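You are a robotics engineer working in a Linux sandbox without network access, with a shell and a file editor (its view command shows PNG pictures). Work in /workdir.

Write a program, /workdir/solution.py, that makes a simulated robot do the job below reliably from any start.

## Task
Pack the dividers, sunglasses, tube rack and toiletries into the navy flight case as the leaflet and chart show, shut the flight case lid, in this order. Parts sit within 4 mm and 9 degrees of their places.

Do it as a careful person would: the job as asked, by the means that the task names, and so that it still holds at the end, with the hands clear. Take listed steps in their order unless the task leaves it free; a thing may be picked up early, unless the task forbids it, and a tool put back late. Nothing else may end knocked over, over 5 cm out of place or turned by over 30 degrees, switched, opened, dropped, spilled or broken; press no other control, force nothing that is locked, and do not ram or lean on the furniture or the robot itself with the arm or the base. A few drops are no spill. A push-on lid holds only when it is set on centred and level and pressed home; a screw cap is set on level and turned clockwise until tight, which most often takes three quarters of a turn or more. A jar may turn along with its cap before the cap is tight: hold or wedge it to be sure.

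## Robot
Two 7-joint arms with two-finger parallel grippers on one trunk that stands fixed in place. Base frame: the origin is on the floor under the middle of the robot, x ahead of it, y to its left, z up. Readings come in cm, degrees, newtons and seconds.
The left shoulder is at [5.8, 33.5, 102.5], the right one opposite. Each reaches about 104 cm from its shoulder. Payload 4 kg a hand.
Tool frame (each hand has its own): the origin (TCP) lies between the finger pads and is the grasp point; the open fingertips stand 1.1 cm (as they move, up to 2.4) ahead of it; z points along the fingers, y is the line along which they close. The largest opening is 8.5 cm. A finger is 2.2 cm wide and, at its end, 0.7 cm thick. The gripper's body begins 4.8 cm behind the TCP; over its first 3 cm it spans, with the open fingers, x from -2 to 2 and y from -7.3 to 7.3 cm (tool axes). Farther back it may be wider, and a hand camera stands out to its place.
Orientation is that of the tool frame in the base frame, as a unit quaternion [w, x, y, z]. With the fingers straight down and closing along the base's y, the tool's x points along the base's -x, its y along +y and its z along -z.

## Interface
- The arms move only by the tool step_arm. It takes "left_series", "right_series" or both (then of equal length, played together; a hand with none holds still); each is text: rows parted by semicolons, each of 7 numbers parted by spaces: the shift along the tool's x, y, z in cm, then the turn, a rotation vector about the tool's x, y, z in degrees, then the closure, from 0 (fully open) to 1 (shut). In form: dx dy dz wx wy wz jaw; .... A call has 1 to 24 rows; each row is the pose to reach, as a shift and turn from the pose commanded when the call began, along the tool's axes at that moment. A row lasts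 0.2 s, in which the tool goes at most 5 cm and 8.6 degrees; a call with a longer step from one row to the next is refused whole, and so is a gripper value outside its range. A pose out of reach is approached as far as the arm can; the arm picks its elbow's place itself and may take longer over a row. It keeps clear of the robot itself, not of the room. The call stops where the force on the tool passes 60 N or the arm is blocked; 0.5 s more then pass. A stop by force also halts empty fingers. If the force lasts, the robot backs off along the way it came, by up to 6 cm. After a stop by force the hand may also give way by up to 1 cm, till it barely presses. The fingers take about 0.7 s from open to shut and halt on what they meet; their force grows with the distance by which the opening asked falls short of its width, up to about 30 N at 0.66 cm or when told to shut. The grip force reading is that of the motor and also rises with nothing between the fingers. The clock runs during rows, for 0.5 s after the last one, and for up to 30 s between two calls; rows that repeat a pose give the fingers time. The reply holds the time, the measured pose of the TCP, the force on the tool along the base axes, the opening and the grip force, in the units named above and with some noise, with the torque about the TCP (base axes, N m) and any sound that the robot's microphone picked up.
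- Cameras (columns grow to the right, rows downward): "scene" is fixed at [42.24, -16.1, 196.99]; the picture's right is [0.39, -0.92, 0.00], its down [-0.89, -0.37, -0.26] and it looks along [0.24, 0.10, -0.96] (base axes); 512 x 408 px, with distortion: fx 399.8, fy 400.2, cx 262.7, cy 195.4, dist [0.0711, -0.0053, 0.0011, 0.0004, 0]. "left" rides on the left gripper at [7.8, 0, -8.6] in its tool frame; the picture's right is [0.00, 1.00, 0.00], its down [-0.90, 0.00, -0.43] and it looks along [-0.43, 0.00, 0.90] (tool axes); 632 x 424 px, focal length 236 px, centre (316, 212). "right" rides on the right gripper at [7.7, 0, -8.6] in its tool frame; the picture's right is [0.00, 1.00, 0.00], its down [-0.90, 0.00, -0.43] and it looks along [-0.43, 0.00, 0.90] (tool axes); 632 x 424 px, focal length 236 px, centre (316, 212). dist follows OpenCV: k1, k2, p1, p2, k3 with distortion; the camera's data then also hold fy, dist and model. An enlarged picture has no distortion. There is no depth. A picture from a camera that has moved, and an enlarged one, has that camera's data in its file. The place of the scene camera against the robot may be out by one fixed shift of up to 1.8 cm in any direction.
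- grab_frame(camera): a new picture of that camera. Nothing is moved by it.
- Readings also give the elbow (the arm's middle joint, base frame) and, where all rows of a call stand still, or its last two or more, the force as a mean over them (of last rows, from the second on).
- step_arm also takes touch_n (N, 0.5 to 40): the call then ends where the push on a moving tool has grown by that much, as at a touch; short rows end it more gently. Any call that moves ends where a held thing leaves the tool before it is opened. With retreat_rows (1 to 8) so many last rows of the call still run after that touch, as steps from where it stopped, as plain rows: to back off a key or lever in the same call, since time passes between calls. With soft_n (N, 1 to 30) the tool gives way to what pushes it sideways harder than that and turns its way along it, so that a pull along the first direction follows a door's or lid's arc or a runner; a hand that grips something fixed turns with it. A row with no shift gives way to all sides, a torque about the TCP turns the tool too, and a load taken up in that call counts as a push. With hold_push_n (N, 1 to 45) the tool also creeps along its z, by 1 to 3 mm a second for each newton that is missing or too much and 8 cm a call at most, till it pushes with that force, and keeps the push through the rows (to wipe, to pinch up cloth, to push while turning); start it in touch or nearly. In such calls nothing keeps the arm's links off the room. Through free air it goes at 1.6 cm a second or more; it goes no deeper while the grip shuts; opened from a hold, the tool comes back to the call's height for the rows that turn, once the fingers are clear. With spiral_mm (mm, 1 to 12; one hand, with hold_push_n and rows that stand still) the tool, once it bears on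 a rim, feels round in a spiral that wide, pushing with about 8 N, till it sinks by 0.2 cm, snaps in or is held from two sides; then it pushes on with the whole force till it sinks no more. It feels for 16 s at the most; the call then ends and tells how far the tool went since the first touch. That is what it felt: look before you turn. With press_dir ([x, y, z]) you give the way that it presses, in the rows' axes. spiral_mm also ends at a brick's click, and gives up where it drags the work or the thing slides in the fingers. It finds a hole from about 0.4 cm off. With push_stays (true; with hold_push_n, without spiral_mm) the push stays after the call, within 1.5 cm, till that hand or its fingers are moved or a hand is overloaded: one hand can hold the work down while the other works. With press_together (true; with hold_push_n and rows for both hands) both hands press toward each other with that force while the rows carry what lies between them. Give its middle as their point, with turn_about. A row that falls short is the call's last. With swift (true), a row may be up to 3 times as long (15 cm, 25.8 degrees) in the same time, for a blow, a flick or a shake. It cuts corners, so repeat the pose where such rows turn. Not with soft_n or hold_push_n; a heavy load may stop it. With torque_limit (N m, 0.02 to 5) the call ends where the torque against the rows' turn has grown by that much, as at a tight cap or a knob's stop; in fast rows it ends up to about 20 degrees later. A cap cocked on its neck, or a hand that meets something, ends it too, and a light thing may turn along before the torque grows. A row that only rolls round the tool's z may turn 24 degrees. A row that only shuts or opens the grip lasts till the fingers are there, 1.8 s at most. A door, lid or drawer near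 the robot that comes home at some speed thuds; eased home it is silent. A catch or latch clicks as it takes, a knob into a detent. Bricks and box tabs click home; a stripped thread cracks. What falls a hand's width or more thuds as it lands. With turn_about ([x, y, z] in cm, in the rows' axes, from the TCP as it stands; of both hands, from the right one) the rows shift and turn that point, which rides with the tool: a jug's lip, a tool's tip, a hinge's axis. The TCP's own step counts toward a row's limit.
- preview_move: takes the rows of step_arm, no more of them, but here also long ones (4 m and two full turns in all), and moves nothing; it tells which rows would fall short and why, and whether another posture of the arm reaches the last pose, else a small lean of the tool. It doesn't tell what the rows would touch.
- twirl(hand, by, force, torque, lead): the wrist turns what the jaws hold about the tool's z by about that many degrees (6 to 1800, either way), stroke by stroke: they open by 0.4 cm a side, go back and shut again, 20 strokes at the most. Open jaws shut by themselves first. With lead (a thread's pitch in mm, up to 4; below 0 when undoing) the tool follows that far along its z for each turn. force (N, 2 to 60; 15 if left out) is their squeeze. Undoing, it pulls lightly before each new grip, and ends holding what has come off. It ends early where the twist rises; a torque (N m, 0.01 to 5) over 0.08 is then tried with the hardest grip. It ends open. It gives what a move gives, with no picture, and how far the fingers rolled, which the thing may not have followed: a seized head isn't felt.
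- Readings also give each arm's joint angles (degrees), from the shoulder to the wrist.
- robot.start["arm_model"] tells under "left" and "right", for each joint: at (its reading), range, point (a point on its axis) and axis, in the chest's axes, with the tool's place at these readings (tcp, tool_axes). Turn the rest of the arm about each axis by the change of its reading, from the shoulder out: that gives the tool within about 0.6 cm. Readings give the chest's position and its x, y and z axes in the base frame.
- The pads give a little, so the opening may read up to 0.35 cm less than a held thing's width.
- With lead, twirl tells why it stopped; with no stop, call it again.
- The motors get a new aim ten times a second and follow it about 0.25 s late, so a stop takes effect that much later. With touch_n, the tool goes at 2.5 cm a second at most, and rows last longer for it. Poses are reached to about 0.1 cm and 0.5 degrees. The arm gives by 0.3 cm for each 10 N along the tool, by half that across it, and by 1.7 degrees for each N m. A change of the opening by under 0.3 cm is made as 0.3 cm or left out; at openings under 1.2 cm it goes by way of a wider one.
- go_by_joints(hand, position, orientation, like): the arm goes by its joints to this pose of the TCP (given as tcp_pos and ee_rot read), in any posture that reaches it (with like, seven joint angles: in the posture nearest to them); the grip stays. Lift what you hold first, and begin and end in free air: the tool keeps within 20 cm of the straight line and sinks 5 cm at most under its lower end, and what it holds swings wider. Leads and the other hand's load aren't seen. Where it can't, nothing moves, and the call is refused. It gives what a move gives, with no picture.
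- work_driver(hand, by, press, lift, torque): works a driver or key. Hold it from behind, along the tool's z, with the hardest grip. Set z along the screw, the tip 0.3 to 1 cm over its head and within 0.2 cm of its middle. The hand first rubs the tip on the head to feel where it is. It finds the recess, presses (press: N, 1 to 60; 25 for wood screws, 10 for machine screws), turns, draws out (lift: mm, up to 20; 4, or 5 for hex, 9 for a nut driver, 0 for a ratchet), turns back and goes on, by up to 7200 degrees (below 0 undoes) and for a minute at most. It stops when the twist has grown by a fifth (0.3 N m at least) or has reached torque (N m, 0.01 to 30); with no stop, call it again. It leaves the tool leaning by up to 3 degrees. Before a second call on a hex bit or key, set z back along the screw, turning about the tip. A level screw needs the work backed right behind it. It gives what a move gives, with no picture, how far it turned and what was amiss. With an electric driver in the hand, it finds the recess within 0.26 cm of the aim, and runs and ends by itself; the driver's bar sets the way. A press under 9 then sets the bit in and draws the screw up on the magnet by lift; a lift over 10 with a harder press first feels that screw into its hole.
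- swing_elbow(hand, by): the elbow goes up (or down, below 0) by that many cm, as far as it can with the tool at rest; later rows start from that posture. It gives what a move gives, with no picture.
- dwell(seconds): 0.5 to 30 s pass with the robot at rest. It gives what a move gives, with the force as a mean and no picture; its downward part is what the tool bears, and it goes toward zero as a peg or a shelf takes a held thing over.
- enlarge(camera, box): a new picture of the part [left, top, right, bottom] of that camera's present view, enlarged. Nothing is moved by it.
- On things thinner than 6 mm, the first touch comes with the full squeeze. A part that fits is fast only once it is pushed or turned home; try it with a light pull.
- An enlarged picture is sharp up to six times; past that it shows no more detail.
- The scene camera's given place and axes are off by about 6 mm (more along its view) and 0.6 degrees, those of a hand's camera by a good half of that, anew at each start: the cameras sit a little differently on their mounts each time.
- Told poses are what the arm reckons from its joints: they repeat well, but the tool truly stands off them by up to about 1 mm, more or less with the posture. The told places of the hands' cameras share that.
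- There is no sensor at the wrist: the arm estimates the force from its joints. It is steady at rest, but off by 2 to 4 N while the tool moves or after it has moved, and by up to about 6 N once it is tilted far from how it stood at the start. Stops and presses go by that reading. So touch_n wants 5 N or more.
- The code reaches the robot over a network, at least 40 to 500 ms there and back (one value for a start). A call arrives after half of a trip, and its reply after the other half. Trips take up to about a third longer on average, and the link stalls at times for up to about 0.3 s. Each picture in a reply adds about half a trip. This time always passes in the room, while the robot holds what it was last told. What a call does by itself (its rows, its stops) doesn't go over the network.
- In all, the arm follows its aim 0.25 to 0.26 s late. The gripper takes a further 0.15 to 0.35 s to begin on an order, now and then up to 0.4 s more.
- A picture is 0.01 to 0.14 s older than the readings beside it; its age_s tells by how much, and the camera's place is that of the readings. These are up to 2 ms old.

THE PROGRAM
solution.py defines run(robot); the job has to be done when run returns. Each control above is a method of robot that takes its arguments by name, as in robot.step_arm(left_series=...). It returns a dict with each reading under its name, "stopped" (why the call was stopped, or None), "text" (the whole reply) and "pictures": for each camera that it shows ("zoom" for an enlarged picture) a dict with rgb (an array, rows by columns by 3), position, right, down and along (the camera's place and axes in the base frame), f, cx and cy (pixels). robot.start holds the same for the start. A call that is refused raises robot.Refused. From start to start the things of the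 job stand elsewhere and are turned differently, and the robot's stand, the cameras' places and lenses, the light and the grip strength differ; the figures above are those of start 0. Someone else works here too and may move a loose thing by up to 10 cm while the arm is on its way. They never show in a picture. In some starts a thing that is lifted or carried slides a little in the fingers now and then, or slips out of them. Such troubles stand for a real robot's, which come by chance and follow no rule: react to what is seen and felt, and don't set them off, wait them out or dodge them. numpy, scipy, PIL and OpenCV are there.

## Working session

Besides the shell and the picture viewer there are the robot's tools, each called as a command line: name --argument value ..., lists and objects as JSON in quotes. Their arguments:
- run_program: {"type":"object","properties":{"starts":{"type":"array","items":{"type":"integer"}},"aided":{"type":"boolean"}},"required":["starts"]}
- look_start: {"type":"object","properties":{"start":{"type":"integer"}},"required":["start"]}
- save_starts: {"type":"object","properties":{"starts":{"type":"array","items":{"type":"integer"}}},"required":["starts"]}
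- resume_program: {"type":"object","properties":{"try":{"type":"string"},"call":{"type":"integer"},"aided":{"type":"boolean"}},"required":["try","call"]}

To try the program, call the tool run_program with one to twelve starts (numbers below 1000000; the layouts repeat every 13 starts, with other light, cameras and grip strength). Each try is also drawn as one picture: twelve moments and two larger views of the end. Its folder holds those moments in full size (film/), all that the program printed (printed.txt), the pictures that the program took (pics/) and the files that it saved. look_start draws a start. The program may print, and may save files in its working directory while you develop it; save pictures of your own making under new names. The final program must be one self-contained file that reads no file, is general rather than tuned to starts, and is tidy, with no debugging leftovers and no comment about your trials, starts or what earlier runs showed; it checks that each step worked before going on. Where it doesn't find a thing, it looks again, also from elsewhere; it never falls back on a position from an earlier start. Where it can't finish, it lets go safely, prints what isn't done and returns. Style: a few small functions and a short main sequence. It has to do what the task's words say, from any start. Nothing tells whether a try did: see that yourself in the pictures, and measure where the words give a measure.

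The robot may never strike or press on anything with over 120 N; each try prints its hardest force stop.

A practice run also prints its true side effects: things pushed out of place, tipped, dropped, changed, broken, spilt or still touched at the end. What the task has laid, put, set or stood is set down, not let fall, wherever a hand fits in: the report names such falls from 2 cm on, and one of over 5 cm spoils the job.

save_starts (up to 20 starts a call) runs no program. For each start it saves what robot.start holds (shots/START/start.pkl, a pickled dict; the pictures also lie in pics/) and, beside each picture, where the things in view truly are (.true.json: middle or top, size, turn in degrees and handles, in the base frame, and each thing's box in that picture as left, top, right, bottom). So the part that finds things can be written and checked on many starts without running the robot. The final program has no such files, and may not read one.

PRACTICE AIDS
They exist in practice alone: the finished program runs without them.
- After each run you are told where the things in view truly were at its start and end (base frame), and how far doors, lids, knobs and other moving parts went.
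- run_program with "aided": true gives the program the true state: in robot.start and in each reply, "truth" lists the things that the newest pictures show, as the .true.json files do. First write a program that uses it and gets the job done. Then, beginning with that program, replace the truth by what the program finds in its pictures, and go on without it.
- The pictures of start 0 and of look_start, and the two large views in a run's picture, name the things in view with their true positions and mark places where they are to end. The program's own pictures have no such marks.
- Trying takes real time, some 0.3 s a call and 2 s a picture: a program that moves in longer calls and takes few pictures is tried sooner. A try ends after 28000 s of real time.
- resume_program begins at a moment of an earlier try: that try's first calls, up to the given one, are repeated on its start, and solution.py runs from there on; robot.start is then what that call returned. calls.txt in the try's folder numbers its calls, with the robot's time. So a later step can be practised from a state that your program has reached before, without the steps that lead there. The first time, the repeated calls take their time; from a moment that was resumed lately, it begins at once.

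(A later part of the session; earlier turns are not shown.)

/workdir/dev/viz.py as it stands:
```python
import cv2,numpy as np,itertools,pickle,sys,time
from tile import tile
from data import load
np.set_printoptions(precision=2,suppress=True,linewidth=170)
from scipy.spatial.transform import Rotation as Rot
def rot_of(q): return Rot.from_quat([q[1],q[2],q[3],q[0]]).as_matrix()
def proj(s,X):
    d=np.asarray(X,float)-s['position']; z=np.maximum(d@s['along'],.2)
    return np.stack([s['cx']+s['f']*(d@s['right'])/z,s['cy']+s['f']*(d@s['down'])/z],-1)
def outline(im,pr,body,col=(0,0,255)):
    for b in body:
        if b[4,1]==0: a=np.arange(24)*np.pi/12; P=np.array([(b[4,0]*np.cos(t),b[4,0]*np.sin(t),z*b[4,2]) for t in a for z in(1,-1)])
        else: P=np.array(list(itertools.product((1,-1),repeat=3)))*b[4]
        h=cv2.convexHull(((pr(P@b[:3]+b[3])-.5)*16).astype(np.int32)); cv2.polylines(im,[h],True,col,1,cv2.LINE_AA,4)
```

```bash
cd /workdir; ls src dev; wc -l src/*; cat src/a_geometry.py
```

```text
dev:
__pycache__
ba.py
base.py
case_fit.pkl
case_fit2.pkl
cases.pkl
colours.pkl
data.py
f_case.py
f_case2.py
f_parts.py
f_parts2.py
gt.pkl
k2.py
kin.py
m_case.py
m_parts.py
meas.py
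o_sun.py
off.py
ortho.py
parts_fit.pkl
parts_fit2.pkl
samples.pkl
t_case0.py
t_col.py
t_em.py
t_gt.py
t_hand.py
t_ik.py
t_lab.py
t_pad.py
t_pad2.py
tile.py
truth.py
viz.py

src:
a_geometry.py
b_colours.py
b_shapes.py
c_vision.py
  222 src/a_geometry.py
    6 src/b_colours.py
  187 src/b_shapes.py
  151 src/c_vision.py
  566 total
"""Packs the flight case as its leaflet and chart show, then shuts the lid.

Lengths are in cm and angles in degrees; a pose is a 4 x 4 matrix. Things are found by their
colours in the hand cameras' pictures and measured by fitting their shapes to the edges there.
"""
import itertools
from functools import cached_property, lru_cache

import cv2
import numpy as np
from scipy.spatial import ConvexHull
from scipy.spatial.transform import Rotation


class Trouble(Exception):
    """A step did not go as it should."""


# ---------------------------------------------------------------- geometry

UP = np.array([0.0, 0.0, 1.0])


def turn(axis, degrees):
    c, s = np.cos(np.radians(degrees)), np.sin(np.radians(degrees))
    return np.array({"x": [[1, 0, 0], [0, c, -s], [0, s, c]], "y": [[c, 0, s], [0, 1, 0], [-s, 0, c]],
                     "z": [[c, -s, 0], [s, c, 0], [0, 0, 1]]}[axis])


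def pose(place=(0, 0, 0), axes=np.eye(3)):
    T = np.eye(4)
    T[:3, :3], T[:3, 3] = axes, place
    return T


def inv(T):
    return pose(-T[:3, 3] @ T[:3, :3], T[:3, :3].T)


def apply(T, points):
    return np.asarray(points) @ T[:3, :3].T + T[:3, 3]


def shifted(T, by):
    return pose(by) @ T


def raised(T, by):
    return shifted(T, by * UP)


def unit(v):
    return v / (np.linalg.norm(v, axis=-1, keepdims=True) + 1e-12)


def rotvec(axes):
    return Rotation.from_matrix(axes).as_rotvec(degrees=True)


def nudged(T, step):
    """T shifted by step[:3] and turned about its own origin by the rotation vector step[3:]."""
    return pose(T[:3, 3] + step[:3], Rotation.from_rotvec(step[3:], degrees=True).as_matrix() @ T[:3, :3])


def offset(T, to):
    """The step that nudges T to the other pose."""
    return np.r_[to[:3, 3] - T[:3, 3], rotvec(to[:3, :3] @ T[:3, :3].T)]


def apart(T, to):
    """Distance and angle between two poses."""
    return np.linalg.norm(offset(T, to).reshape(2, 3), axis=1)


def between(T, to, count):
    step = offset(T, to)
    return [nudged(T, step * k / count) for k in range(1, count + 1)]


# A block is a box or a cylinder about its z, as five rows: three axes, centre, half sizes.
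# A cylinder's second half size is 0. A body is an array of blocks.

def block(x0, x1, y0, y1, z0, z1):
    low, high = np.array([x0, y0, z0]), np.array([x1, y1, z1])
    return np.vstack([np.eye(3), (low + high) / 2, abs(high - low) / 2])[None]


def drum(radius, z0, z1):
    return block(-radius, radius, 0, 0, z0, z1)


def along(section, start, end, beyond=0.0):
    """A block's section, drawn out from one point to another with its x kept as near to x as may be."""
    start, end = np.array(start, float), np.array(end, float)
    z = unit(end - start)
    y = unit(np.cross(z, [1, 1e-6, 0]))
    half = [*section[0, 4, :2], np.linalg.norm(end - start) / 2 + beyond]
    return np.array([[np.cross(y, z), y, z, (start + end) / 2, half]])


def moved(T, body):
    out = body.copy()
    out[:, :4] = body[:, :4] @ T[:3, :3].T
    out[:, 3] += T[:3, 3]
    return out


def extent(body, lines):
    """How far each block reaches from its centre along each of its lines."""
    c, half = abs(lines @ body[:, :3].transpose(0, 2, 1)), body[:, None, 4]
    across = np.where(half[..., 1] == 0, half[..., 0] * np.hypot(c[..., 0], c[..., 1]), (c * half)[..., :2].sum(-1))
    return across + c[..., 2] * half[..., 2]


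def gaps(body, others, far=3.0):
    """The gap from each block of a body to the nearest of the others; below 0 they overlap."""
    out = np.full(len(body), far)
    half = np.where(others[:, 4] == 0, others[:, 4, :1], others[:, 4])
    local = np.einsum("jab,ijb->ija", others[:, :3], body[:, None, 3] - others[:, 3])
    rough = np.linalg.norm(np.maximum(abs(local) - half, 0), axis=2) - np.linalg.norm(body[:, 4], axis=1)[:, None]
    i, j = np.nonzero(rough < far)
    a, b = body[i], others[j]
    way = (b[:, 3] - a[:, 3])[:, None]
    crossed = np.cross(a[:, :3, None], b[:, None, :3]).reshape(-1, 9, 3)
    radial = [np.cross(c[:, 2:3], np.cross(way, c[:, 2:3])) for c in (a, b)]
    lines = unit(np.concatenate([a[:, :3], b[:, :3], unit(crossed + 1e-6), *radial], 1) + 1e-9)
    np.minimum.at(out, i, (abs((lines * way).sum(2)) - extent(a, lines) - extent(b, lines)).max(1))
    return out


def first_hit(eye, rays, body, grown=0.0):
    """In lengths of each ray, how far from the eye it meets a block of the body."""
    half = (np.where(body[:, 4] == 0, body[:, 4, :1], body[:, 4]) + grown).T[:, :, None]
    start = np.einsum("jab,jb->aj", body[:, :3], eye - body[:, 3])[:, :, None]
    slope = 1 / (body[:, :3].transpose(1, 0, 2) @ rays.T + 1e-9)
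    middle, spread = -start * slope, half * abs(slope)
    enter, leave = (middle - spread).max(0), (middle + spread).min(0)
    return np.where((enter < leave) & (enter > 0), enter, 1e3).min(0, initial=1e3)


# ---------------------------------------------------------------- the robot's shape and reach

SIDES = {"left": 1, "right": -1}
UPPER_ARM, FOREARM, HAND, JAWS = 42.08, 31.43, 30.95, 8.5
JOINT_SIGNS = {"left": np.array([-1, 1, 1, 1, 1, 1, 1]), "right": np.array([1, 1, -1, 1, -1, 1, -1])}
JOINT_LIMITS = np.array([165, 118, 165, 140, 140, 111, 166])
FLANGE = np.diag([-1.0, -1.0, 1.0])
CAMERA = pose([7.7, 0, -8.6], turn("y", -25.5) @ turn("z", 90))


def shoulder(side):
    return np.array([6.0, 33.0 * SIDES[side], 102.48])


def fingertip(width):
    """How far ahead of the TCP the fingers end at this opening."""
    return np.sqrt(5.75 ** 2 - (width / 2 - 0.55) ** 2) - 3.3


@lru_cache(None)
def hand_body(width):
    """The hand in its tool frame; its first two blocks are the pads."""
    y, z = width / 2, fingertip(width)
    swing = np.radians(40.05 - 7.4) - np.arcsin((y - 0.55) / 5.75)
    crank = 3.06 + 3.18 * np.cos(swing), -8.35 + 3.18 * np.sin(swing)
    body = [block(-1.1, 1.1, s * y, s * (y + 0.8), z - 3.75, z) for s in (1, -1)]
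    for s in (1, -1):
        body += [block(-0.75, 0.75, s * (y + 0.5), s * (y + 1.45), z - 4.5, z - 0.55),
                 along(block(-1.95, 1.95, -0.6, 0.6, 0, 1), (0, s * 1.32, -7.75), (0, s * (y + 0.77), z - 4.45), 0.6),
                 along(block(-1.4, 1.4, -0.6, 0.6, 0, 1), (0, s * crank[0], crank[1]), (0, s * (y + 2.57), z - 5.1), 0.6),
                 block(-1.4, 1.4, s * (y + 0.5), s * (y + 2.6), z - 6.0, z - 4.1)]
    body += [block(-1.6, 1.6, -2.4, 2.4, -7, -4.8), block(-1.6, 1.6, -4.3, 4.3, -10, -6.2), drum(3.8, -15, -9.8),
             drum(4.2, -HAND, -15), block(3, 7.8, -4.6, 4.6, -18.5, -14.6), block(-5.8, -3, -1.7, 1.7, -12.1, -8.3),
             moved(CAMERA, block(-1.3, 1.3, -1.3, 1.3, -2.7, -0.3))]
    return np.concatenate(body)


def tool_axes(tilt, heading, roll):
    """Fingers tilted from straight down toward a heading, with the camera's side toward the heading roll."""
    return turn("z", heading) @ turn("y", -tilt) @ turn("z", roll - heading) @ np.diag([1.0, -1.0, -1.0])


def arm_chain(side, joints):
    """The tool's pose and the forearm's body at these joint angles."""
    q = joints * JOINT_SIGNS[side]
    upper = turn("z", q[0]) @ turn("y", q[1])
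    fore = upper @ turn("z", q[2]) @ turn("y", q[3])
    tool = fore @ turn("z", q[4]) @ turn("y", q[5]) @ turn("z", q[6]) @ FLANGE
    elbow = shoulder(side) + UPPER_ARM * upper[:, 2]
    wrist = elbow + FOREARM * fore[:, 2]
    hinge = (fore @ turn("z", q[4]))[:, 1]
    links = [along(drum(5.0, 0, 1), elbow, wrist, 3.0), along(drum(4.0, 0, 1), wrist - 5.5 * hinge, wrist + 5.5 * hinge)]
    return pose(wrist + HAND * tool[:, 2], tool), np.concatenate(links)


def stretch(side, T):
    return np.linalg.norm(T[..., :3, 3] - HAND * T[..., :3, 2] - shoulder(side), axis=-1)


def posture(side, T):
    """Joint angles for a tool pose with the elbow up and a little outward, or None."""
    reach = T[:3, 3] - HAND * T[:3, 2] - shoulder(side)
    length = np.linalg.norm(reach)
    if not 28 < length < 73.1:
        return None
    line = reach / length
    foot = (UPPER_ARM ** 2 - FOREARM ** 2 + length ** 2) / (2 * length)
    up = unit(UP - line * line[2])
    out = np.cross(up, line) * SIDES[side]
    for swing in np.radians([25, 40, 12, 55]):
        elbow = line * foot + np.sqrt(UPPER_ARM ** 2 - foot ** 2) * (np.cos(swing) * up + np.sin(swing) * out)
        q, frame = [], np.eye(3)
        for link in (elbow, reach - elbow, T[:3, 2]):
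            x, y, z = unit(link) @ frame
            q += [np.degrees(np.arctan2(y, x)), np.degrees(np.arctan2(np.hypot(x, y), z))]
            frame = frame @ turn("z", q[-2]) @ turn("y", q[-1])
        roll = frame.T @ T[:3, :3] @ FLANGE
        q = np.r_[q, np.degrees(np.arctan2(roll[1, 0], roll[0, 0]))]
        for joints in (q, (q * [1, 1, 1, 1, 1, -1, 1] + [180, 180, 180, 180, 0, 180, 0]) % 360 - 180):
            if (abs(joints) < JOINT_LIMITS).all() and abs(joints[5]) > 10:
                return joints * JOINT_SIGNS[side]
    return None
```

```bash
cd /workdir; cat src/b_colours.py src/b_shapes.py
```

```text
from a_geometry import *
import pickle,os
COLOURS=['wood','shade','tray','navy','lining','paper','black','tan','white','green','yellow','cream','orange','purple','plum','leaf','moss','pink','blue','gold','red','teal','steel','mint','grey']
def colour_odds():
    if not os.path.exists('/workdir/dev/colours.pkl'): return None
    return pickle.load(open('/workdir/dev/colours.pkl','rb'))
from a_geometry import *
from b_colours import *
# ---------------------------------------------------------------- shapes


def brick(x0, x1, y0, y1, z0, z1, bevel=0.0):
    corners = np.array(list(itertools.product((x0, x1), (y0, y1), (z0, z1))), float)
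    inward = np.sign(corners.mean(0) - corners) * bevel
    return np.vstack([corners + inward * mask for mask in 1 - np.eye(3)]) if bevel else corners


def circle(radius, z, x=0.0, y=0.0, depth=None, count=32):
    a = np.arange(count) * 2 * np.pi / count
    return np.c_[x + radius * np.cos(a), y + (depth or radius) * np.sin(a), np.full(count, z)]


def lathe(*rings):
    return np.vstack([circle(radius, z) for radius, z in rings])


def oblong(x0, x1, y0, y1, z):
    return np.array([(x0, y0, z), (x1, y0, z), (x1, y1, z), (x0, y1, z)], float)


class Shape:
    """How a thing looks: convex pieces (colour, corners) and outlines (colour, corners, normal) on its faces.

    The edges of both are sampled every step; an edge shows where it is a silhouette or a sharp fold.
    """

    def __init__(self, pieces, body, outlines=(), step=0.2):
        self.body, self.pieces = np.concatenate(body), pieces
        self.corners = np.vstack([corners for _, corners in pieces])
        self.centre = (self.corners.min(0) + self.corners.max(0)) / 2
        self.radius = np.linalg.norm(self.corners - self.centre, axis=1).max()
        hulls = [ConvexHull(corners) for _, corners in pieces]
        planes = [np.unique(hull.equations.round(5), axis=0) for hull in hulls]
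        self.planes, self.firsts = np.vstack(planes), np.cumsum([0] + [len(p) for p in planes[:-1]])
        edges = [(a, b, normal, normal, COLOURS.index(colour), -1) for colour, loop, normal in outlines
                 for a, b in zip(loop, np.roll(loop, -1, 0))]
        for k, (hull, (colour, corners)) in enumerate(zip(hulls, pieces)):
            for face, corner in np.argwhere(hull.neighbors > np.arange(hull.nsimplex)[:, None]):
                normals = hull.equations[[face, hull.neighbors[face, corner]], :3]
                if colour and normals[0] @ normals[1] < 0.9999:
                    edges.append((*corners[np.delete(hull.simplices[face], corner)], *normals, COLOURS.index(colour), k))
        a, b, n1, n2, colour, piece = map(np.array, zip(*edges))
        length = np.linalg.norm(b - a, axis=1)
        count = np.maximum(length / step, 1).astype(int)
        of = np.repeat(np.arange(len(a)), count)
        points = a[of] + (b - a)[of] * np.concatenate([(np.arange(n) + 0.5) / n for n in count])[:, None]
        alike = np.array([COLOURS.index(c) if c else -1 for c, _ in pieces]) == colour[of, None]
        sunk = self.depths(points) < np.where(alike & (piece[of, None] >= 0), 0.012, -0.03)
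        keep = ~(sunk & (piece[of, None] != np.arange(len(pieces)))).any(1)
        of = of[keep]
        self.points, self.ways, self.n1, self.n2, self.colour = points[keep], unit(b - a)[of], n1[of], n2[of], colour[of]
        self.length, self.drawn = (length / count)[of], piece[of] < 0
        self.sharp = self.drawn | ((self.n1 * self.n2).sum(1) < 0.1)

    def depths(self, points):
        """How far each point is outside each piece."""
        return np.maximum.reduceat(points @ self.planes[:, :3].T + self.planes[:, 3], self.firsts, axis=1)

    def seen_from(self, eye):
        """The edge samples that show from a point, and which of them are silhouettes."""
        way = eye - self.points
        front1, front2 = (self.n1 * way).sum(1) > 0, (self.n2 * way).sum(1) > 0
        i = np.flatnonzero((front1 != front2) | (self.sharp & front1))
        here = self.points[i] @ self.planes[:, :3].T + self.planes[:, 3] + 0.025
        there = self.planes[:, :3] @ eye + self.planes[:, 3] + 0.025
        t = here / (here - there + 1e-12)
        enter = np.maximum.reduceat(np.where(here > 0, np.where(there > 0, 2, t), 0), self.firsts, axis=1)
        leave = np.minimum.reduceat(np.where(there > 0, t, 1), self.firsts, axis=1)
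        i = i[~(enter < leave).any(1)]
        return i, (front1 != front2)[i]


def walls(z0, z1):
    """The four rounded walls of the case or its lid, and their blocks."""
    pieces, body = [], []
    for s in (1, -1):
        for limits, ends in (((-9.6, 9.6, s * 13.08, s * 13.48), [9.1, 99, 99]), ((s * 9.2, s * 9.6, -13.5, 13.5), [99, 13, 99])):
            corners = np.vstack([brick(*limits, z0 + rise, z1 - rise) + inset * np.sign(brick(*limits, 0, 0).mean(0) - brick(*limits, 0, 0))
                                 for rise, inset in ((0.2, 0), (0.09, 0.03), (0.02, 0.1), (0, 0.18))])
            pieces.append(("navy", np.clip(corners, -np.array(ends), ends)))
            body.append(block(*limits, z0, z1))
    return pieces, body


FLOOR, INSERT, RIM = 0.6, 1.5, 4.0
SLOTS = (6.15, 2.55, -1.05)
HINGE = pose([9.8, 0, RIM])


def case_shape():
    """Its x points to the hinge, its y to the left."""
    pieces, body = walls(0, RIM)
    inner = [(-9.2, 9.2, -3.09, -2.7, 0.4, 3.6), (-9.2, -3.0, -2.7, 13.1, 0.4, INSERT)]
    ribs = [(x + s * 0.27, x + s * 0.55, y, y + 0.48, 0.4, 3.4) for x in SLOTS for s in (1, -1) for y in (-2.7, 12.6)]
    pieces += [(None, brick(-9.4, 9.4, -13.3, 13.3, 0.1, FLOOR - 0.1))]
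    pieces += [("lining", brick(*b)) for b in inner] + [("navy", brick(*b)) for b in ribs]
    body += [block(*b) for b in inner + [(-9.6, 9.6, -13.5, 13.5, 0, FLOOR)]]
    body += [block(x - 0.55, x + 0.55, y, y + 0.48, 0.4, 3.4) for x in SLOTS for y in (-2.7, 12.6)]
    loops = [oblong(-8.85, 8.85, -12.72, 12.72, FLOOR), circle(2.09, INSERT, -6.1, 10.4), circle(1.68, INSERT, -6.1, 5.2),
             oblong(-8.18, -4.02, -1.79, 1.79, INSERT)]
    return Shape(pieces, body, [("lining", loop, UP) for loop in loops], 0.35)


def lid_shape():
    """Its origin is the middle of its rim, with the case's axes when shut."""
    pieces, body = walls(0, 6.95)
    pieces += [(None, brick(-9.4, 9.4, -13.3, 13.3, 6.6, 6.9)), ("tan", brick(-11.0, -9.6, -2.15, 2.15, 0.4, 0.9, 0.1))]
    body += [block(-9.6, 9.6, -13.5, 13.5, 6.4, 7.0), block(-11.1, -9.6, -2.2, 2.2, 0.2, 1.2)]
    return Shape(pieces, body, [("lining", oblong(-9.1, 9.1, -12.74, 12.74, 6.5), -UP)], 0.6)


def divider_shape():
    tenons = [(s * 7.25, s * 7.8, -0.2, 0.2, 0.2, 3.0) for s in (1, -1)]
    pieces = [("tan", brick(-7.3, 7.3, -0.55, 0.55, 0, 3.0, 0.16))] + [("tan", brick(*t)) for t in tenons]
    return Shape(pieces, [block(-7.3, 7.3, -0.55, 0.55, 0, 3.0)] + [block(*t) for t in tenons])


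def sunglasses_shape(colour, roundness):
    """Folded and upright, with the lenses toward -y."""
    def oval(x, inset, *ys):
        a = (np.arange(28) + 0.5) * np.pi / 14
        c, s = (np.sign(v) * abs(v) ** roundness for v in (np.cos(a), np.sin(a)))
        return np.vstack([np.c_[x + (2.7 - inset) * c, np.full(28, y), 2.5 + (2.5 - inset) * s] for y in ys])

    pieces, body = [(colour, brick(-1, 1, -1.05, -0.48, 3.25, 3.9, 0.05))], [block(-6.87, 6.87, -1.05, 1.0, 3.0, 4.3)]
    temple = [(6.86, 4.28), (6.86, 3.35), (-1.9, 3.92), (-1.7, 3.29), (-3.75, 2.97), (-3.35, 2.32), (-5.36, 0.45), (-5.05, 0)]
    for s, y in ((1, 0.59), (-1, 0.09)):
        pieces += [(colour, np.vstack([oval(s * 3.39, 0, -0.87, -0.63), oval(s * 3.39, 0.21, -1.05, -0.45)])),
                   (colour, brick(s * 5.7, s * 6.86, -1.05, y - 0.03, 3.33, 4.25, 0.05)),
                   ("black", oval(s * 3.39, 0.6, -1.0, -0.5)[::2])]
        pieces += [(colour, np.array([(s * x, v, z) for x, z in temple[k:k + 4] for v in (y, y + 0.41)])) for k in (0, 2, 4)]
        body += [block(s * 0.7, s * 6.1, -1.05, -0.45, 0, 5.0), block(-s * 3.0, -s * 5.4, y, y + 0.41, 0, 3.0)]
    return Shape(pieces, body)


HOLES = [(x, y) for x in (6.6, 2.2, -2.2, -6.6) for y in (2.8, -2.8)]
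RACK_TOP = 1.5


def rack_shape():
    plate, handle = (-9.1, 9.1, -4.9, 4.9, 0, RACK_TOP), (-2.0, 2.0, -0.36, 0.36, 1.3, 4.0)
    return Shape([("cream", brick(*plate)), ("cream", brick(*handle, 0.08))], [block(*plate), block(*handle)],
                 [("cream", circle(1.28, RACK_TOP, x, y), UP) for x, y in HOLES], 0.3)


def tube_shape(colour, cap, height):
    """On its cap, with the crimp along x."""
    third = (height - 2) / 3
    rings = [circle(1.2, 2.0), circle(1.3, 2 + third, depth=0.92), circle(1.5, 2 + 2 * third, depth=0.57),
             oblong(-1.76, 1.76, -0.1, 0.1, height)]
    return Shape([(cap, lathe((1.02, 0), (1.2, 0.18), (1.2, 2.0))), (colour, np.vstack(rings))],
                 [drum(1.2, 0, 2 + third), block(-1.55, 1.55, -0.95, 0.95, 2 + third, 2 + 2 * third),
                  block(-1.75, 1.75, -0.6, 0.6, 2 + 2 * third, height)], step=0.15)


def bottle_shape(colour, cap, neck, cap_radius, height):
    shoulder_rings = [(1.2, neck - 0.35), (0.8, neck)] if cap_radius < 1.2 else [(1.2, neck)]
    return Shape([(colour, lathe((1.1, 0), (1.2, 0.1), *shoulder_rings)),
                  (cap, lathe((cap_radius, neck), (cap_radius, height - 0.2), (cap_radius - 0.2, height)))],
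                 [drum(1.2, 0, neck), drum(cap_radius, neck, height)], step=0.15)


def pot_shape(colour, label, radius, height):
    return Shape([(colour, lathe((radius - 0.1, 0), (radius, 0.1), (radius, height - 0.2), (radius - 0.2, height))),
                  (label, lathe((radius - 0.25, height - 0.6), (radius - 0.25, height - 0.04)))],
                 [drum(radius, 0, height)], [(label, circle(radius - 0.2, height), UP)] * (label != colour), 0.15)


def plug_shape():
    """With its round hole toward -x."""
    holes = [circle(0.29, 3.6, -0.8, count=12)] + [oblong(0, 0.8, y - 0.1, y + 0.1, 3.6) for y in (0.65, -0.65)]
    return Shape([("grey", brick(-2, 2, -1.7, 1.7, 0, 3.6, 0.16))], [block(-2, 2, -1.7, 1.7, 0, 3.6)],
                 [("grey", hole, UP) for hole in holes], 0.12)


@lru_cache(None)
def pads_shape(width):
    """The grey sides of the finger pads that face the hand's camera."""
    y, z = width / 2, fingertip(width)
    sides = [(s * (y + PAD[0]), s * (y + PAD[1]), z - PAD[2], z - PAD[3]) for s in (1, -1)]
    return Shape([(None, brick(0, 1.0, *side)) for side in sides], [hand_body(width)[:2]],
                 [("grey", oblong(*side, 1.1)[:, [2, 0, 1]], (1, 0, 0)) for side in sides], 0.1)
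PAD=[0.14,0.72,3.75,0.0]
```

```bash
cd /workdir; cat src/c_vision.py; cat dev/off.py
```

```text
from b_shapes import *
# ---------------------------------------------------------------- seeing

SHADE_LOW, SHADE_STEP, SHADE_BINS = np.array([-1.6, -1.7, -2.6]), np.array([0.03, 0.05, 0.14]), (100, 58, 26)


def shades(rgb):
    """Red over green, blue over green and brightness, as logarithms."""
    return np.log(rgb + np.float32(8)) @ np.float32([[1, 0, 1 / 3], [-1, -1, 1 / 3], [0, 1, 1 / 3]])


@lru_cache(None)
def colour_table():
    """For each bin of shades, how likely each colour is."""
    grid = SHADE_LOW + SHADE_STEP * (np.indices(SHADE_BINS).reshape(3, -1).T + 0.5)
    odds = np.zeros((len(COLOURS), len(grid)), np.float32)
    if colour_odds() is None: return odds+0.5,odds+0.5
    for name, share, mean, cov in colour_odds():
        off = grid - mean
        odds[COLOURS.index(name)] += share * (1 + (off @ np.linalg.inv(cov) * off).sum(1) / 8) ** -5.5 / np.sqrt(np.linalg.det(cov))
    return odds / (odds.sum(0) + 0.05), odds / (odds + 1.0 + np.where(np.arange(len(COLOURS))[:, None] > 1, odds[:2].sum(0), 0))


class Placed:
    """Something whose pose is estimated, with its shape if it has one."""

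    def __init__(self, where=None, shape=None):
        self.pose, self.shape = where, shape

    @property
    def body(self):
        return moved(self.pose, self.shape.body)


class View:
    """A picture, with the tool's pose (stand) and the camera's mount that it was taken from."""

    def __init__(self, picture, stand, mount, hands):
        self.stand, self.mount, self.hands = stand, mount, hands
        self.f, self.middle = picture["f"], np.array([picture["cx"], picture["cy"]])
        self.rgb = cv2.GaussianBlur(picture["rgb"].astype(np.float32), (0, 0), 0.8)
        self.size, self.logs = np.array(self.rgb.shape[1::-1]), np.log(self.rgb + 25)

    @property
    def camera(self):
        return self.stand.pose @ self.mount.pose

    def project(self, points):
        local = apply(inv(self.camera), points)
        return local[..., :2] / np.maximum(local[..., 2:], 0.1) * self.f + self.middle, local[..., 2]

    def rays(self, pixels):
        return np.c_[(pixels - self.middle) / self.f, np.ones(len(pixels))] @ self.camera[:3, :3].T

    def holds(self, pixels, border=3):
        return ((pixels > border) & (pixels < self.size - border)).all(-1)

    @cached_property
    def bins(self):
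        """Each pixel's bin of shades, measured against the table top as this camera sees it."""
        cells = ((shades(self.rgb) - self.mount.wood - SHADE_LOW) / SHADE_STEP).astype(np.int32)
        return np.ravel_multi_index(cells.transpose(2, 0, 1), SHADE_BINS, mode="clip")

    def bins_at(self, pixels):
        x, y = np.moveaxis(np.clip(pixels, 0, self.size - 1).astype(int), -1, 0)
        return self.bins[y, x]


def wood_shade(views):
    """The shade of the table top, which fills most of these views."""
    values = np.vstack([shades(view.rgb[::6, ::6]).reshape(-1, 3) for view in views])
    return np.median(values[(abs(values - [0.26, -0.42, 4.9]) < [0.2, 0.2, 0.7]).all(1)], axis=0)


def showing(thing, view, others):
    """The thing's edge samples that a view should show, and which of them are silhouettes."""
    eye = view.camera[:3, 3]
    i, rim = thing.shape.seen_from(apply(inv(thing.pose), eye))
    points = apply(thing.pose, thing.shape.points[i])
    pixels, depth = view.project(points)
    shows = view.holds(pixels) & (depth > 2)
    shows[shows] = ((first_hit(eye, points[shows] - eye, view.hands, 0.1) > 1 - 0.3 / depth[shows])
                    & (first_hit(eye, points[shows] - eye, others) > 1 - 0.15 / depth[shows]))
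    return i[shows], rim[shows]


def match_edges(thing, view, i, rim, reach):
    """For each edge sample, the plane through the eye and the picture's edge nearby, and how sure that edge is."""
    shape, axes = thing.shape, thing.pose[:3, :3]
    points = apply(thing.pose, shape.points[i])
    pixels, depth = view.project(points)
    lengthwise = unit(view.project(points + 0.02 * shape.ways[i] @ axes.T)[0] - pixels)
    across = lengthwise[:, ::-1] * [-1, 1]
    outward = view.project(points + 0.02 * (shape.n1[i] + shape.n2[i]) @ axes.T)[0] - pixels
    across *= np.where((across * outward).sum(1) < 0, -1, 1)[:, None]
    spread = np.maximum(reach * view.f / depth, 1.2)[:, None]
    stride = np.maximum(spread / 6, 1)
    steps = np.arange(-14.0, 15.0) * stride
    line = pixels[:, None] + steps[..., None] * across[:, None]
    profile = sum(cv2.remap(view.logs, (line + k * lengthwise[:, None] - 0.5).astype(np.float32), None, cv2.INTER_LINEAR,
                            borderMode=cv2.BORDER_REPLICATE) for k in (-2, 0, 2)) / 3
    slope = np.linalg.norm(profile[:, 2:] - profile[:, :-2], axis=2)
    own = colour_table()[1][shape.colour[i, None], view.bins_at(line)]
    inside, outside = own[:, :-4], own[:, 4:]
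    likeness = np.where(rim[:, None], inside * (1 - 0.6 * outside), np.maximum(inside, outside))
    peak = (slope[:, 1:-1] >= np.maximum(slope[:, 2:], slope[:, :-2])) & (abs(steps[:, 2:-2]) < 2 * spread)
    clear = np.clip(slope[:, 1:-1] / 0.2 - 0.15, 0, 1.5)
    score = peak * np.sqrt(clear) * (0.2 + likeness) * np.exp(-0.5 * (steps[:, 2:-2] / spread) ** 2)
    row, best = np.arange(len(i)), score.argmax(1)
    a, b, c = (slope[row, best + k] for k in range(3))
    shift = steps[row, best + 2] + stride[:, 0] * np.clip(0.5 * (a - c) / (a - 2 * b + c - 1e-9), -1, 1)
    found = pixels + shift[:, None] * across
    normals = unit(np.cross(view.rays(found), view.rays(found + 10 * lengthwise)))
    sure = (score[row, best] > 0) * np.minimum(clear[row, best], 1) * (0.2 + 0.8 * likeness[row, best])
    return points, normals, sure, depth / view.f


def fit(things, views, free, reaches, others):
    """Moves the poses in free (pose: its leeway in cm and degrees) till the things' edges lie on the pictures'.

    Gives for each thing how well its edges are met, from 0 to 1, and how much edge was to be seen.
    """
    slots = {placed: slice(6 * k, 6 * k + 6) for k, placed in enumerate(free)}
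    before = {placed: placed.pose for placed in free}
    stiffness = np.concatenate([np.array(leeway, float) ** -2 for leeway in free.values()])
    for round_, reach in enumerate(reaches):
        if round_ % 3 == 0:
            sights = [(thing, view, *showing(thing, view, np.concatenate([others] + [t.body for t in things if t is not thing])))
                      for thing in things for view in views]
        hessian = np.diag(stiffness)
        pull = stiffness * np.concatenate([offset(placed.pose, before[placed]) for placed in free])
        met = {thing: np.zeros(2) for thing in things}
        for thing, view, i, rim in sights:
            if len(i) < 4:
                continue
            points, normals, sure, pixel = match_edges(thing, view, i, rim, reach)
            miss = (normals * (points - view.camera[:3, 3])).sum(1)
            length, noise = thing.shape.length[i], np.hypot(0.03, 0.7 * pixel)
            met[thing] += length @ (sure * np.exp(-0.5 * (miss / (1.5 * noise)) ** 2)), length.sum()
            weight = sure * length / noise ** 2 / (1 + (miss / np.maximum(0.4 * reach, 0.6 * noise)) ** 2)
            slopes = np.zeros((len(i), len(stiffness)))
            for placed, sign, frame in ((thing, 1, np.eye(4)), (view.stand, -1, np.eye(4)), (view.mount, -1, view.stand.pose)):
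                if placed in slots:
                    n, arm = normals @ frame[:3, :3], apply(inv(frame), points) - placed.pose[:3, 3]
                    slopes[:, slots[placed]] += sign * np.c_[n, np.radians(np.cross(arm, n))]
            hessian += slopes.T @ (slopes * weight[:, None])
            pull -= slopes.T @ (weight * miss)
        step = np.linalg.solve(hessian, pull)
        for placed, slot in slots.items():
            placed.pose = nudged(placed.pose, step[slot])
    return {thing: (good / (total + 3), total) for thing, (good, total) in met.items()}
"""offline helpers"""
from viz import *; from truth import *; sys.path.insert(0,'/workdir/src')
from c_vision import *
NONE=np.zeros((0,5,3))
def views_of(run):
    S=load(run); M={s:Placed(CAMERA.copy()) for s in SIDES}; V=[]
    for s in S:
        r=s['reading'];sd=s['side']
        if s['name']=='full':
            w=round(r[sd+'_width'],2); st=Placed(pose(r[sd+'_tcp_pos'],rot_of(r[sd+'_ee_rot']))); st.width=w; st.told=st.pose
            cam=pose(s['position'],Rot.from_matrix(np.stack([s['right'],s['down'],s['along']],1)).as_matrix()); st.toldcam=cam
        v=View(s,st,M[sd],moved(st.pose,hand_body(w)[:12])); v.name=s['name']; v.side=sd; v.raw=s['rgb']; V.append(v)
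    for sd in SIDES: M[sd].wood=wood_shade([v for v in V if v.side==sd and v.name=='tile'])
    return V,M
def draw(things,v,others=NONE,k=1,crop=None):
    im=np.clip(v.raw[...,::-1]*1.25,0,255).astype(np.uint8); o=np.zeros(2)
    if crop:
        t=things[0]; c,z=v.project(apply(t.pose,t.shape.centre)); h=max(8,int(t.shape.radius*1.2*v.f/z)); o=np.round(c-h); k=crop/2/h
        im=cv2.warpAffine(im,np.array([[k,0,-k*o[0]+k/2-.5],[0,k,-k*o[1]+k/2-.5]]),(crop,crop),flags=cv2.INTER_CUBIC)
    elif k!=1: im=cv2.resize(im,None,fx=k,fy=k,interpolation=cv2.INTER_CUBIC)
    for t in things:
        i,_=showing(t,v,np.concatenate([others]+[x.body for x in things if x is not t])); q,_=v.project(apply(t.pose,t.shape.points[i]))
        for p in (q-o)*k-.5: cv2.circle(im,(int(p[0]*16),int(p[1]*16)),12,(255,0,255),-1,cv2.LINE_AA,4)
    return im
def lid_pose(case,a): return case@HINGE@pose(axes=turn('y',a))@pose([-9.8,0,0])
SH={'divider':divider_shape(),'white':sunglasses_shape('white',.8),'green':sunglasses_shape('green',.98),'yellow':sunglasses_shape('yellow',.665),'rack':rack_shape(),
 'sun':tube_shape('orange','white',8.7),'night':tube_shape('purple','plum',8.1),'foot':tube_shape('leaf','moss',8.7),'face':tube_shape('pink','white',8.1),
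 'gel':bottle_shape('blue','white',5.8,.9,7.4),'perfume':bottle_shape('black','gold',4.5,1.2,7.2),'lip':bottle_shape('red','red',3.5,1.2,6.4),'eye':bottle_shape('white','teal',4.12,.78,6.),
 'mint':pot_shape('steel','mint',2.,2.6),'ear':pot_shape('yellow','yellow',1.6,3.),'plug':plug_shape(),'case':case_shape(),'lid':lid_shape()}
def true_pose(t):
    R=turn('z',t['yaw']+(90 if t['short']=='rack' else 0)); return pose(np.array(t['centre'])-[0,0,t['size'][2]/2],R)
def eul(T): return np.r_[T[:3,3],Rot.from_matrix(T[:3,:3]).as_euler('xyz',degrees=True)]
def load_gt(k):
    g=pickle.load(open('/workdir/dev/gt.pkl','rb'))[k]; V,M=views_of(RUNS[k])
    for s in M: M[s].pose=g['mounts'][s]
    for v,p in zip(V,g['stands']): v.stand.pose=p
    P=[]
    for n,T in g['parts']: p=Placed(T,SH[n]); p.name=n; P.append(p)
    C=Placed(g['case'],SH['case']); L=Placed(lid_pose(C.pose,100),SH['lid']); C.name='case'; L.name='lid'
    return V,M,P,C,L
def labels(things,v):
    H,W=v.rgb.shape[:2]; lab=np.full((H,W),-1); own=np.full((H,W),-1); Z=np.full((H,W),500.); eye=v.camera[:3,3]
    for n,t in enumerate(things):
        e=apply(inv(t.pose),eye); f=list(t.shape.firsts)+[len(t.shape.planes)]
        for j,(col,cor) in enumerate(t.shape.pieces):
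            q,z=v.project(apply(t.pose,cor))
            if z.min()<1: continue
            lo=np.maximum(q.min(0),0).astype(int); hi=np.minimum(q.max(0)+1,[W,H]).astype(int)
            if (hi<=lo).any(): continue
            x,y=np.meshgrid(np.arange(lo[0],hi[0]),np.arange(lo[1],hi[1])); x,y=x.ravel(),y.ravel(); r=v.rays(np.c_[x,y]+.5)@t.pose[:3,:3]
            pl=t.shape.planes[f[j]:f[j+1]]; den=r@pl[:,:3].T; tt=-(pl[:,:3]@e+pl[:,3])/(den+1e-12)
            a=np.where(den<0,tt,-1).max(1); b=np.where(den>0,tt,1e4).min(1); hit=a<b
            a=a-(.25 if col=='black' and len(t.shape.pieces)>4 else .08 if col=='mint' else 0); hit&=a<Z[y,x]
            Z[y[hit],x[hit]]=a[hit]; lab[y[hit],x[hit]]=COLOURS.index(col or 'lining'); own[y[hit],x[hit]]=n
    x,y=np.meshgrid(np.arange(0,W,4),np.arange(0,H,4)); h=first_hit(eye,v.rays(np.c_[x.ravel(),y.ravel()]+2.),v.hands,.3).reshape(x.shape)<100
    h=cv2.resize(h.astype(np.uint8),(W,H),interpolation=0)>0; lab[h]=-2; own[h]=-2
    return lab,own
```

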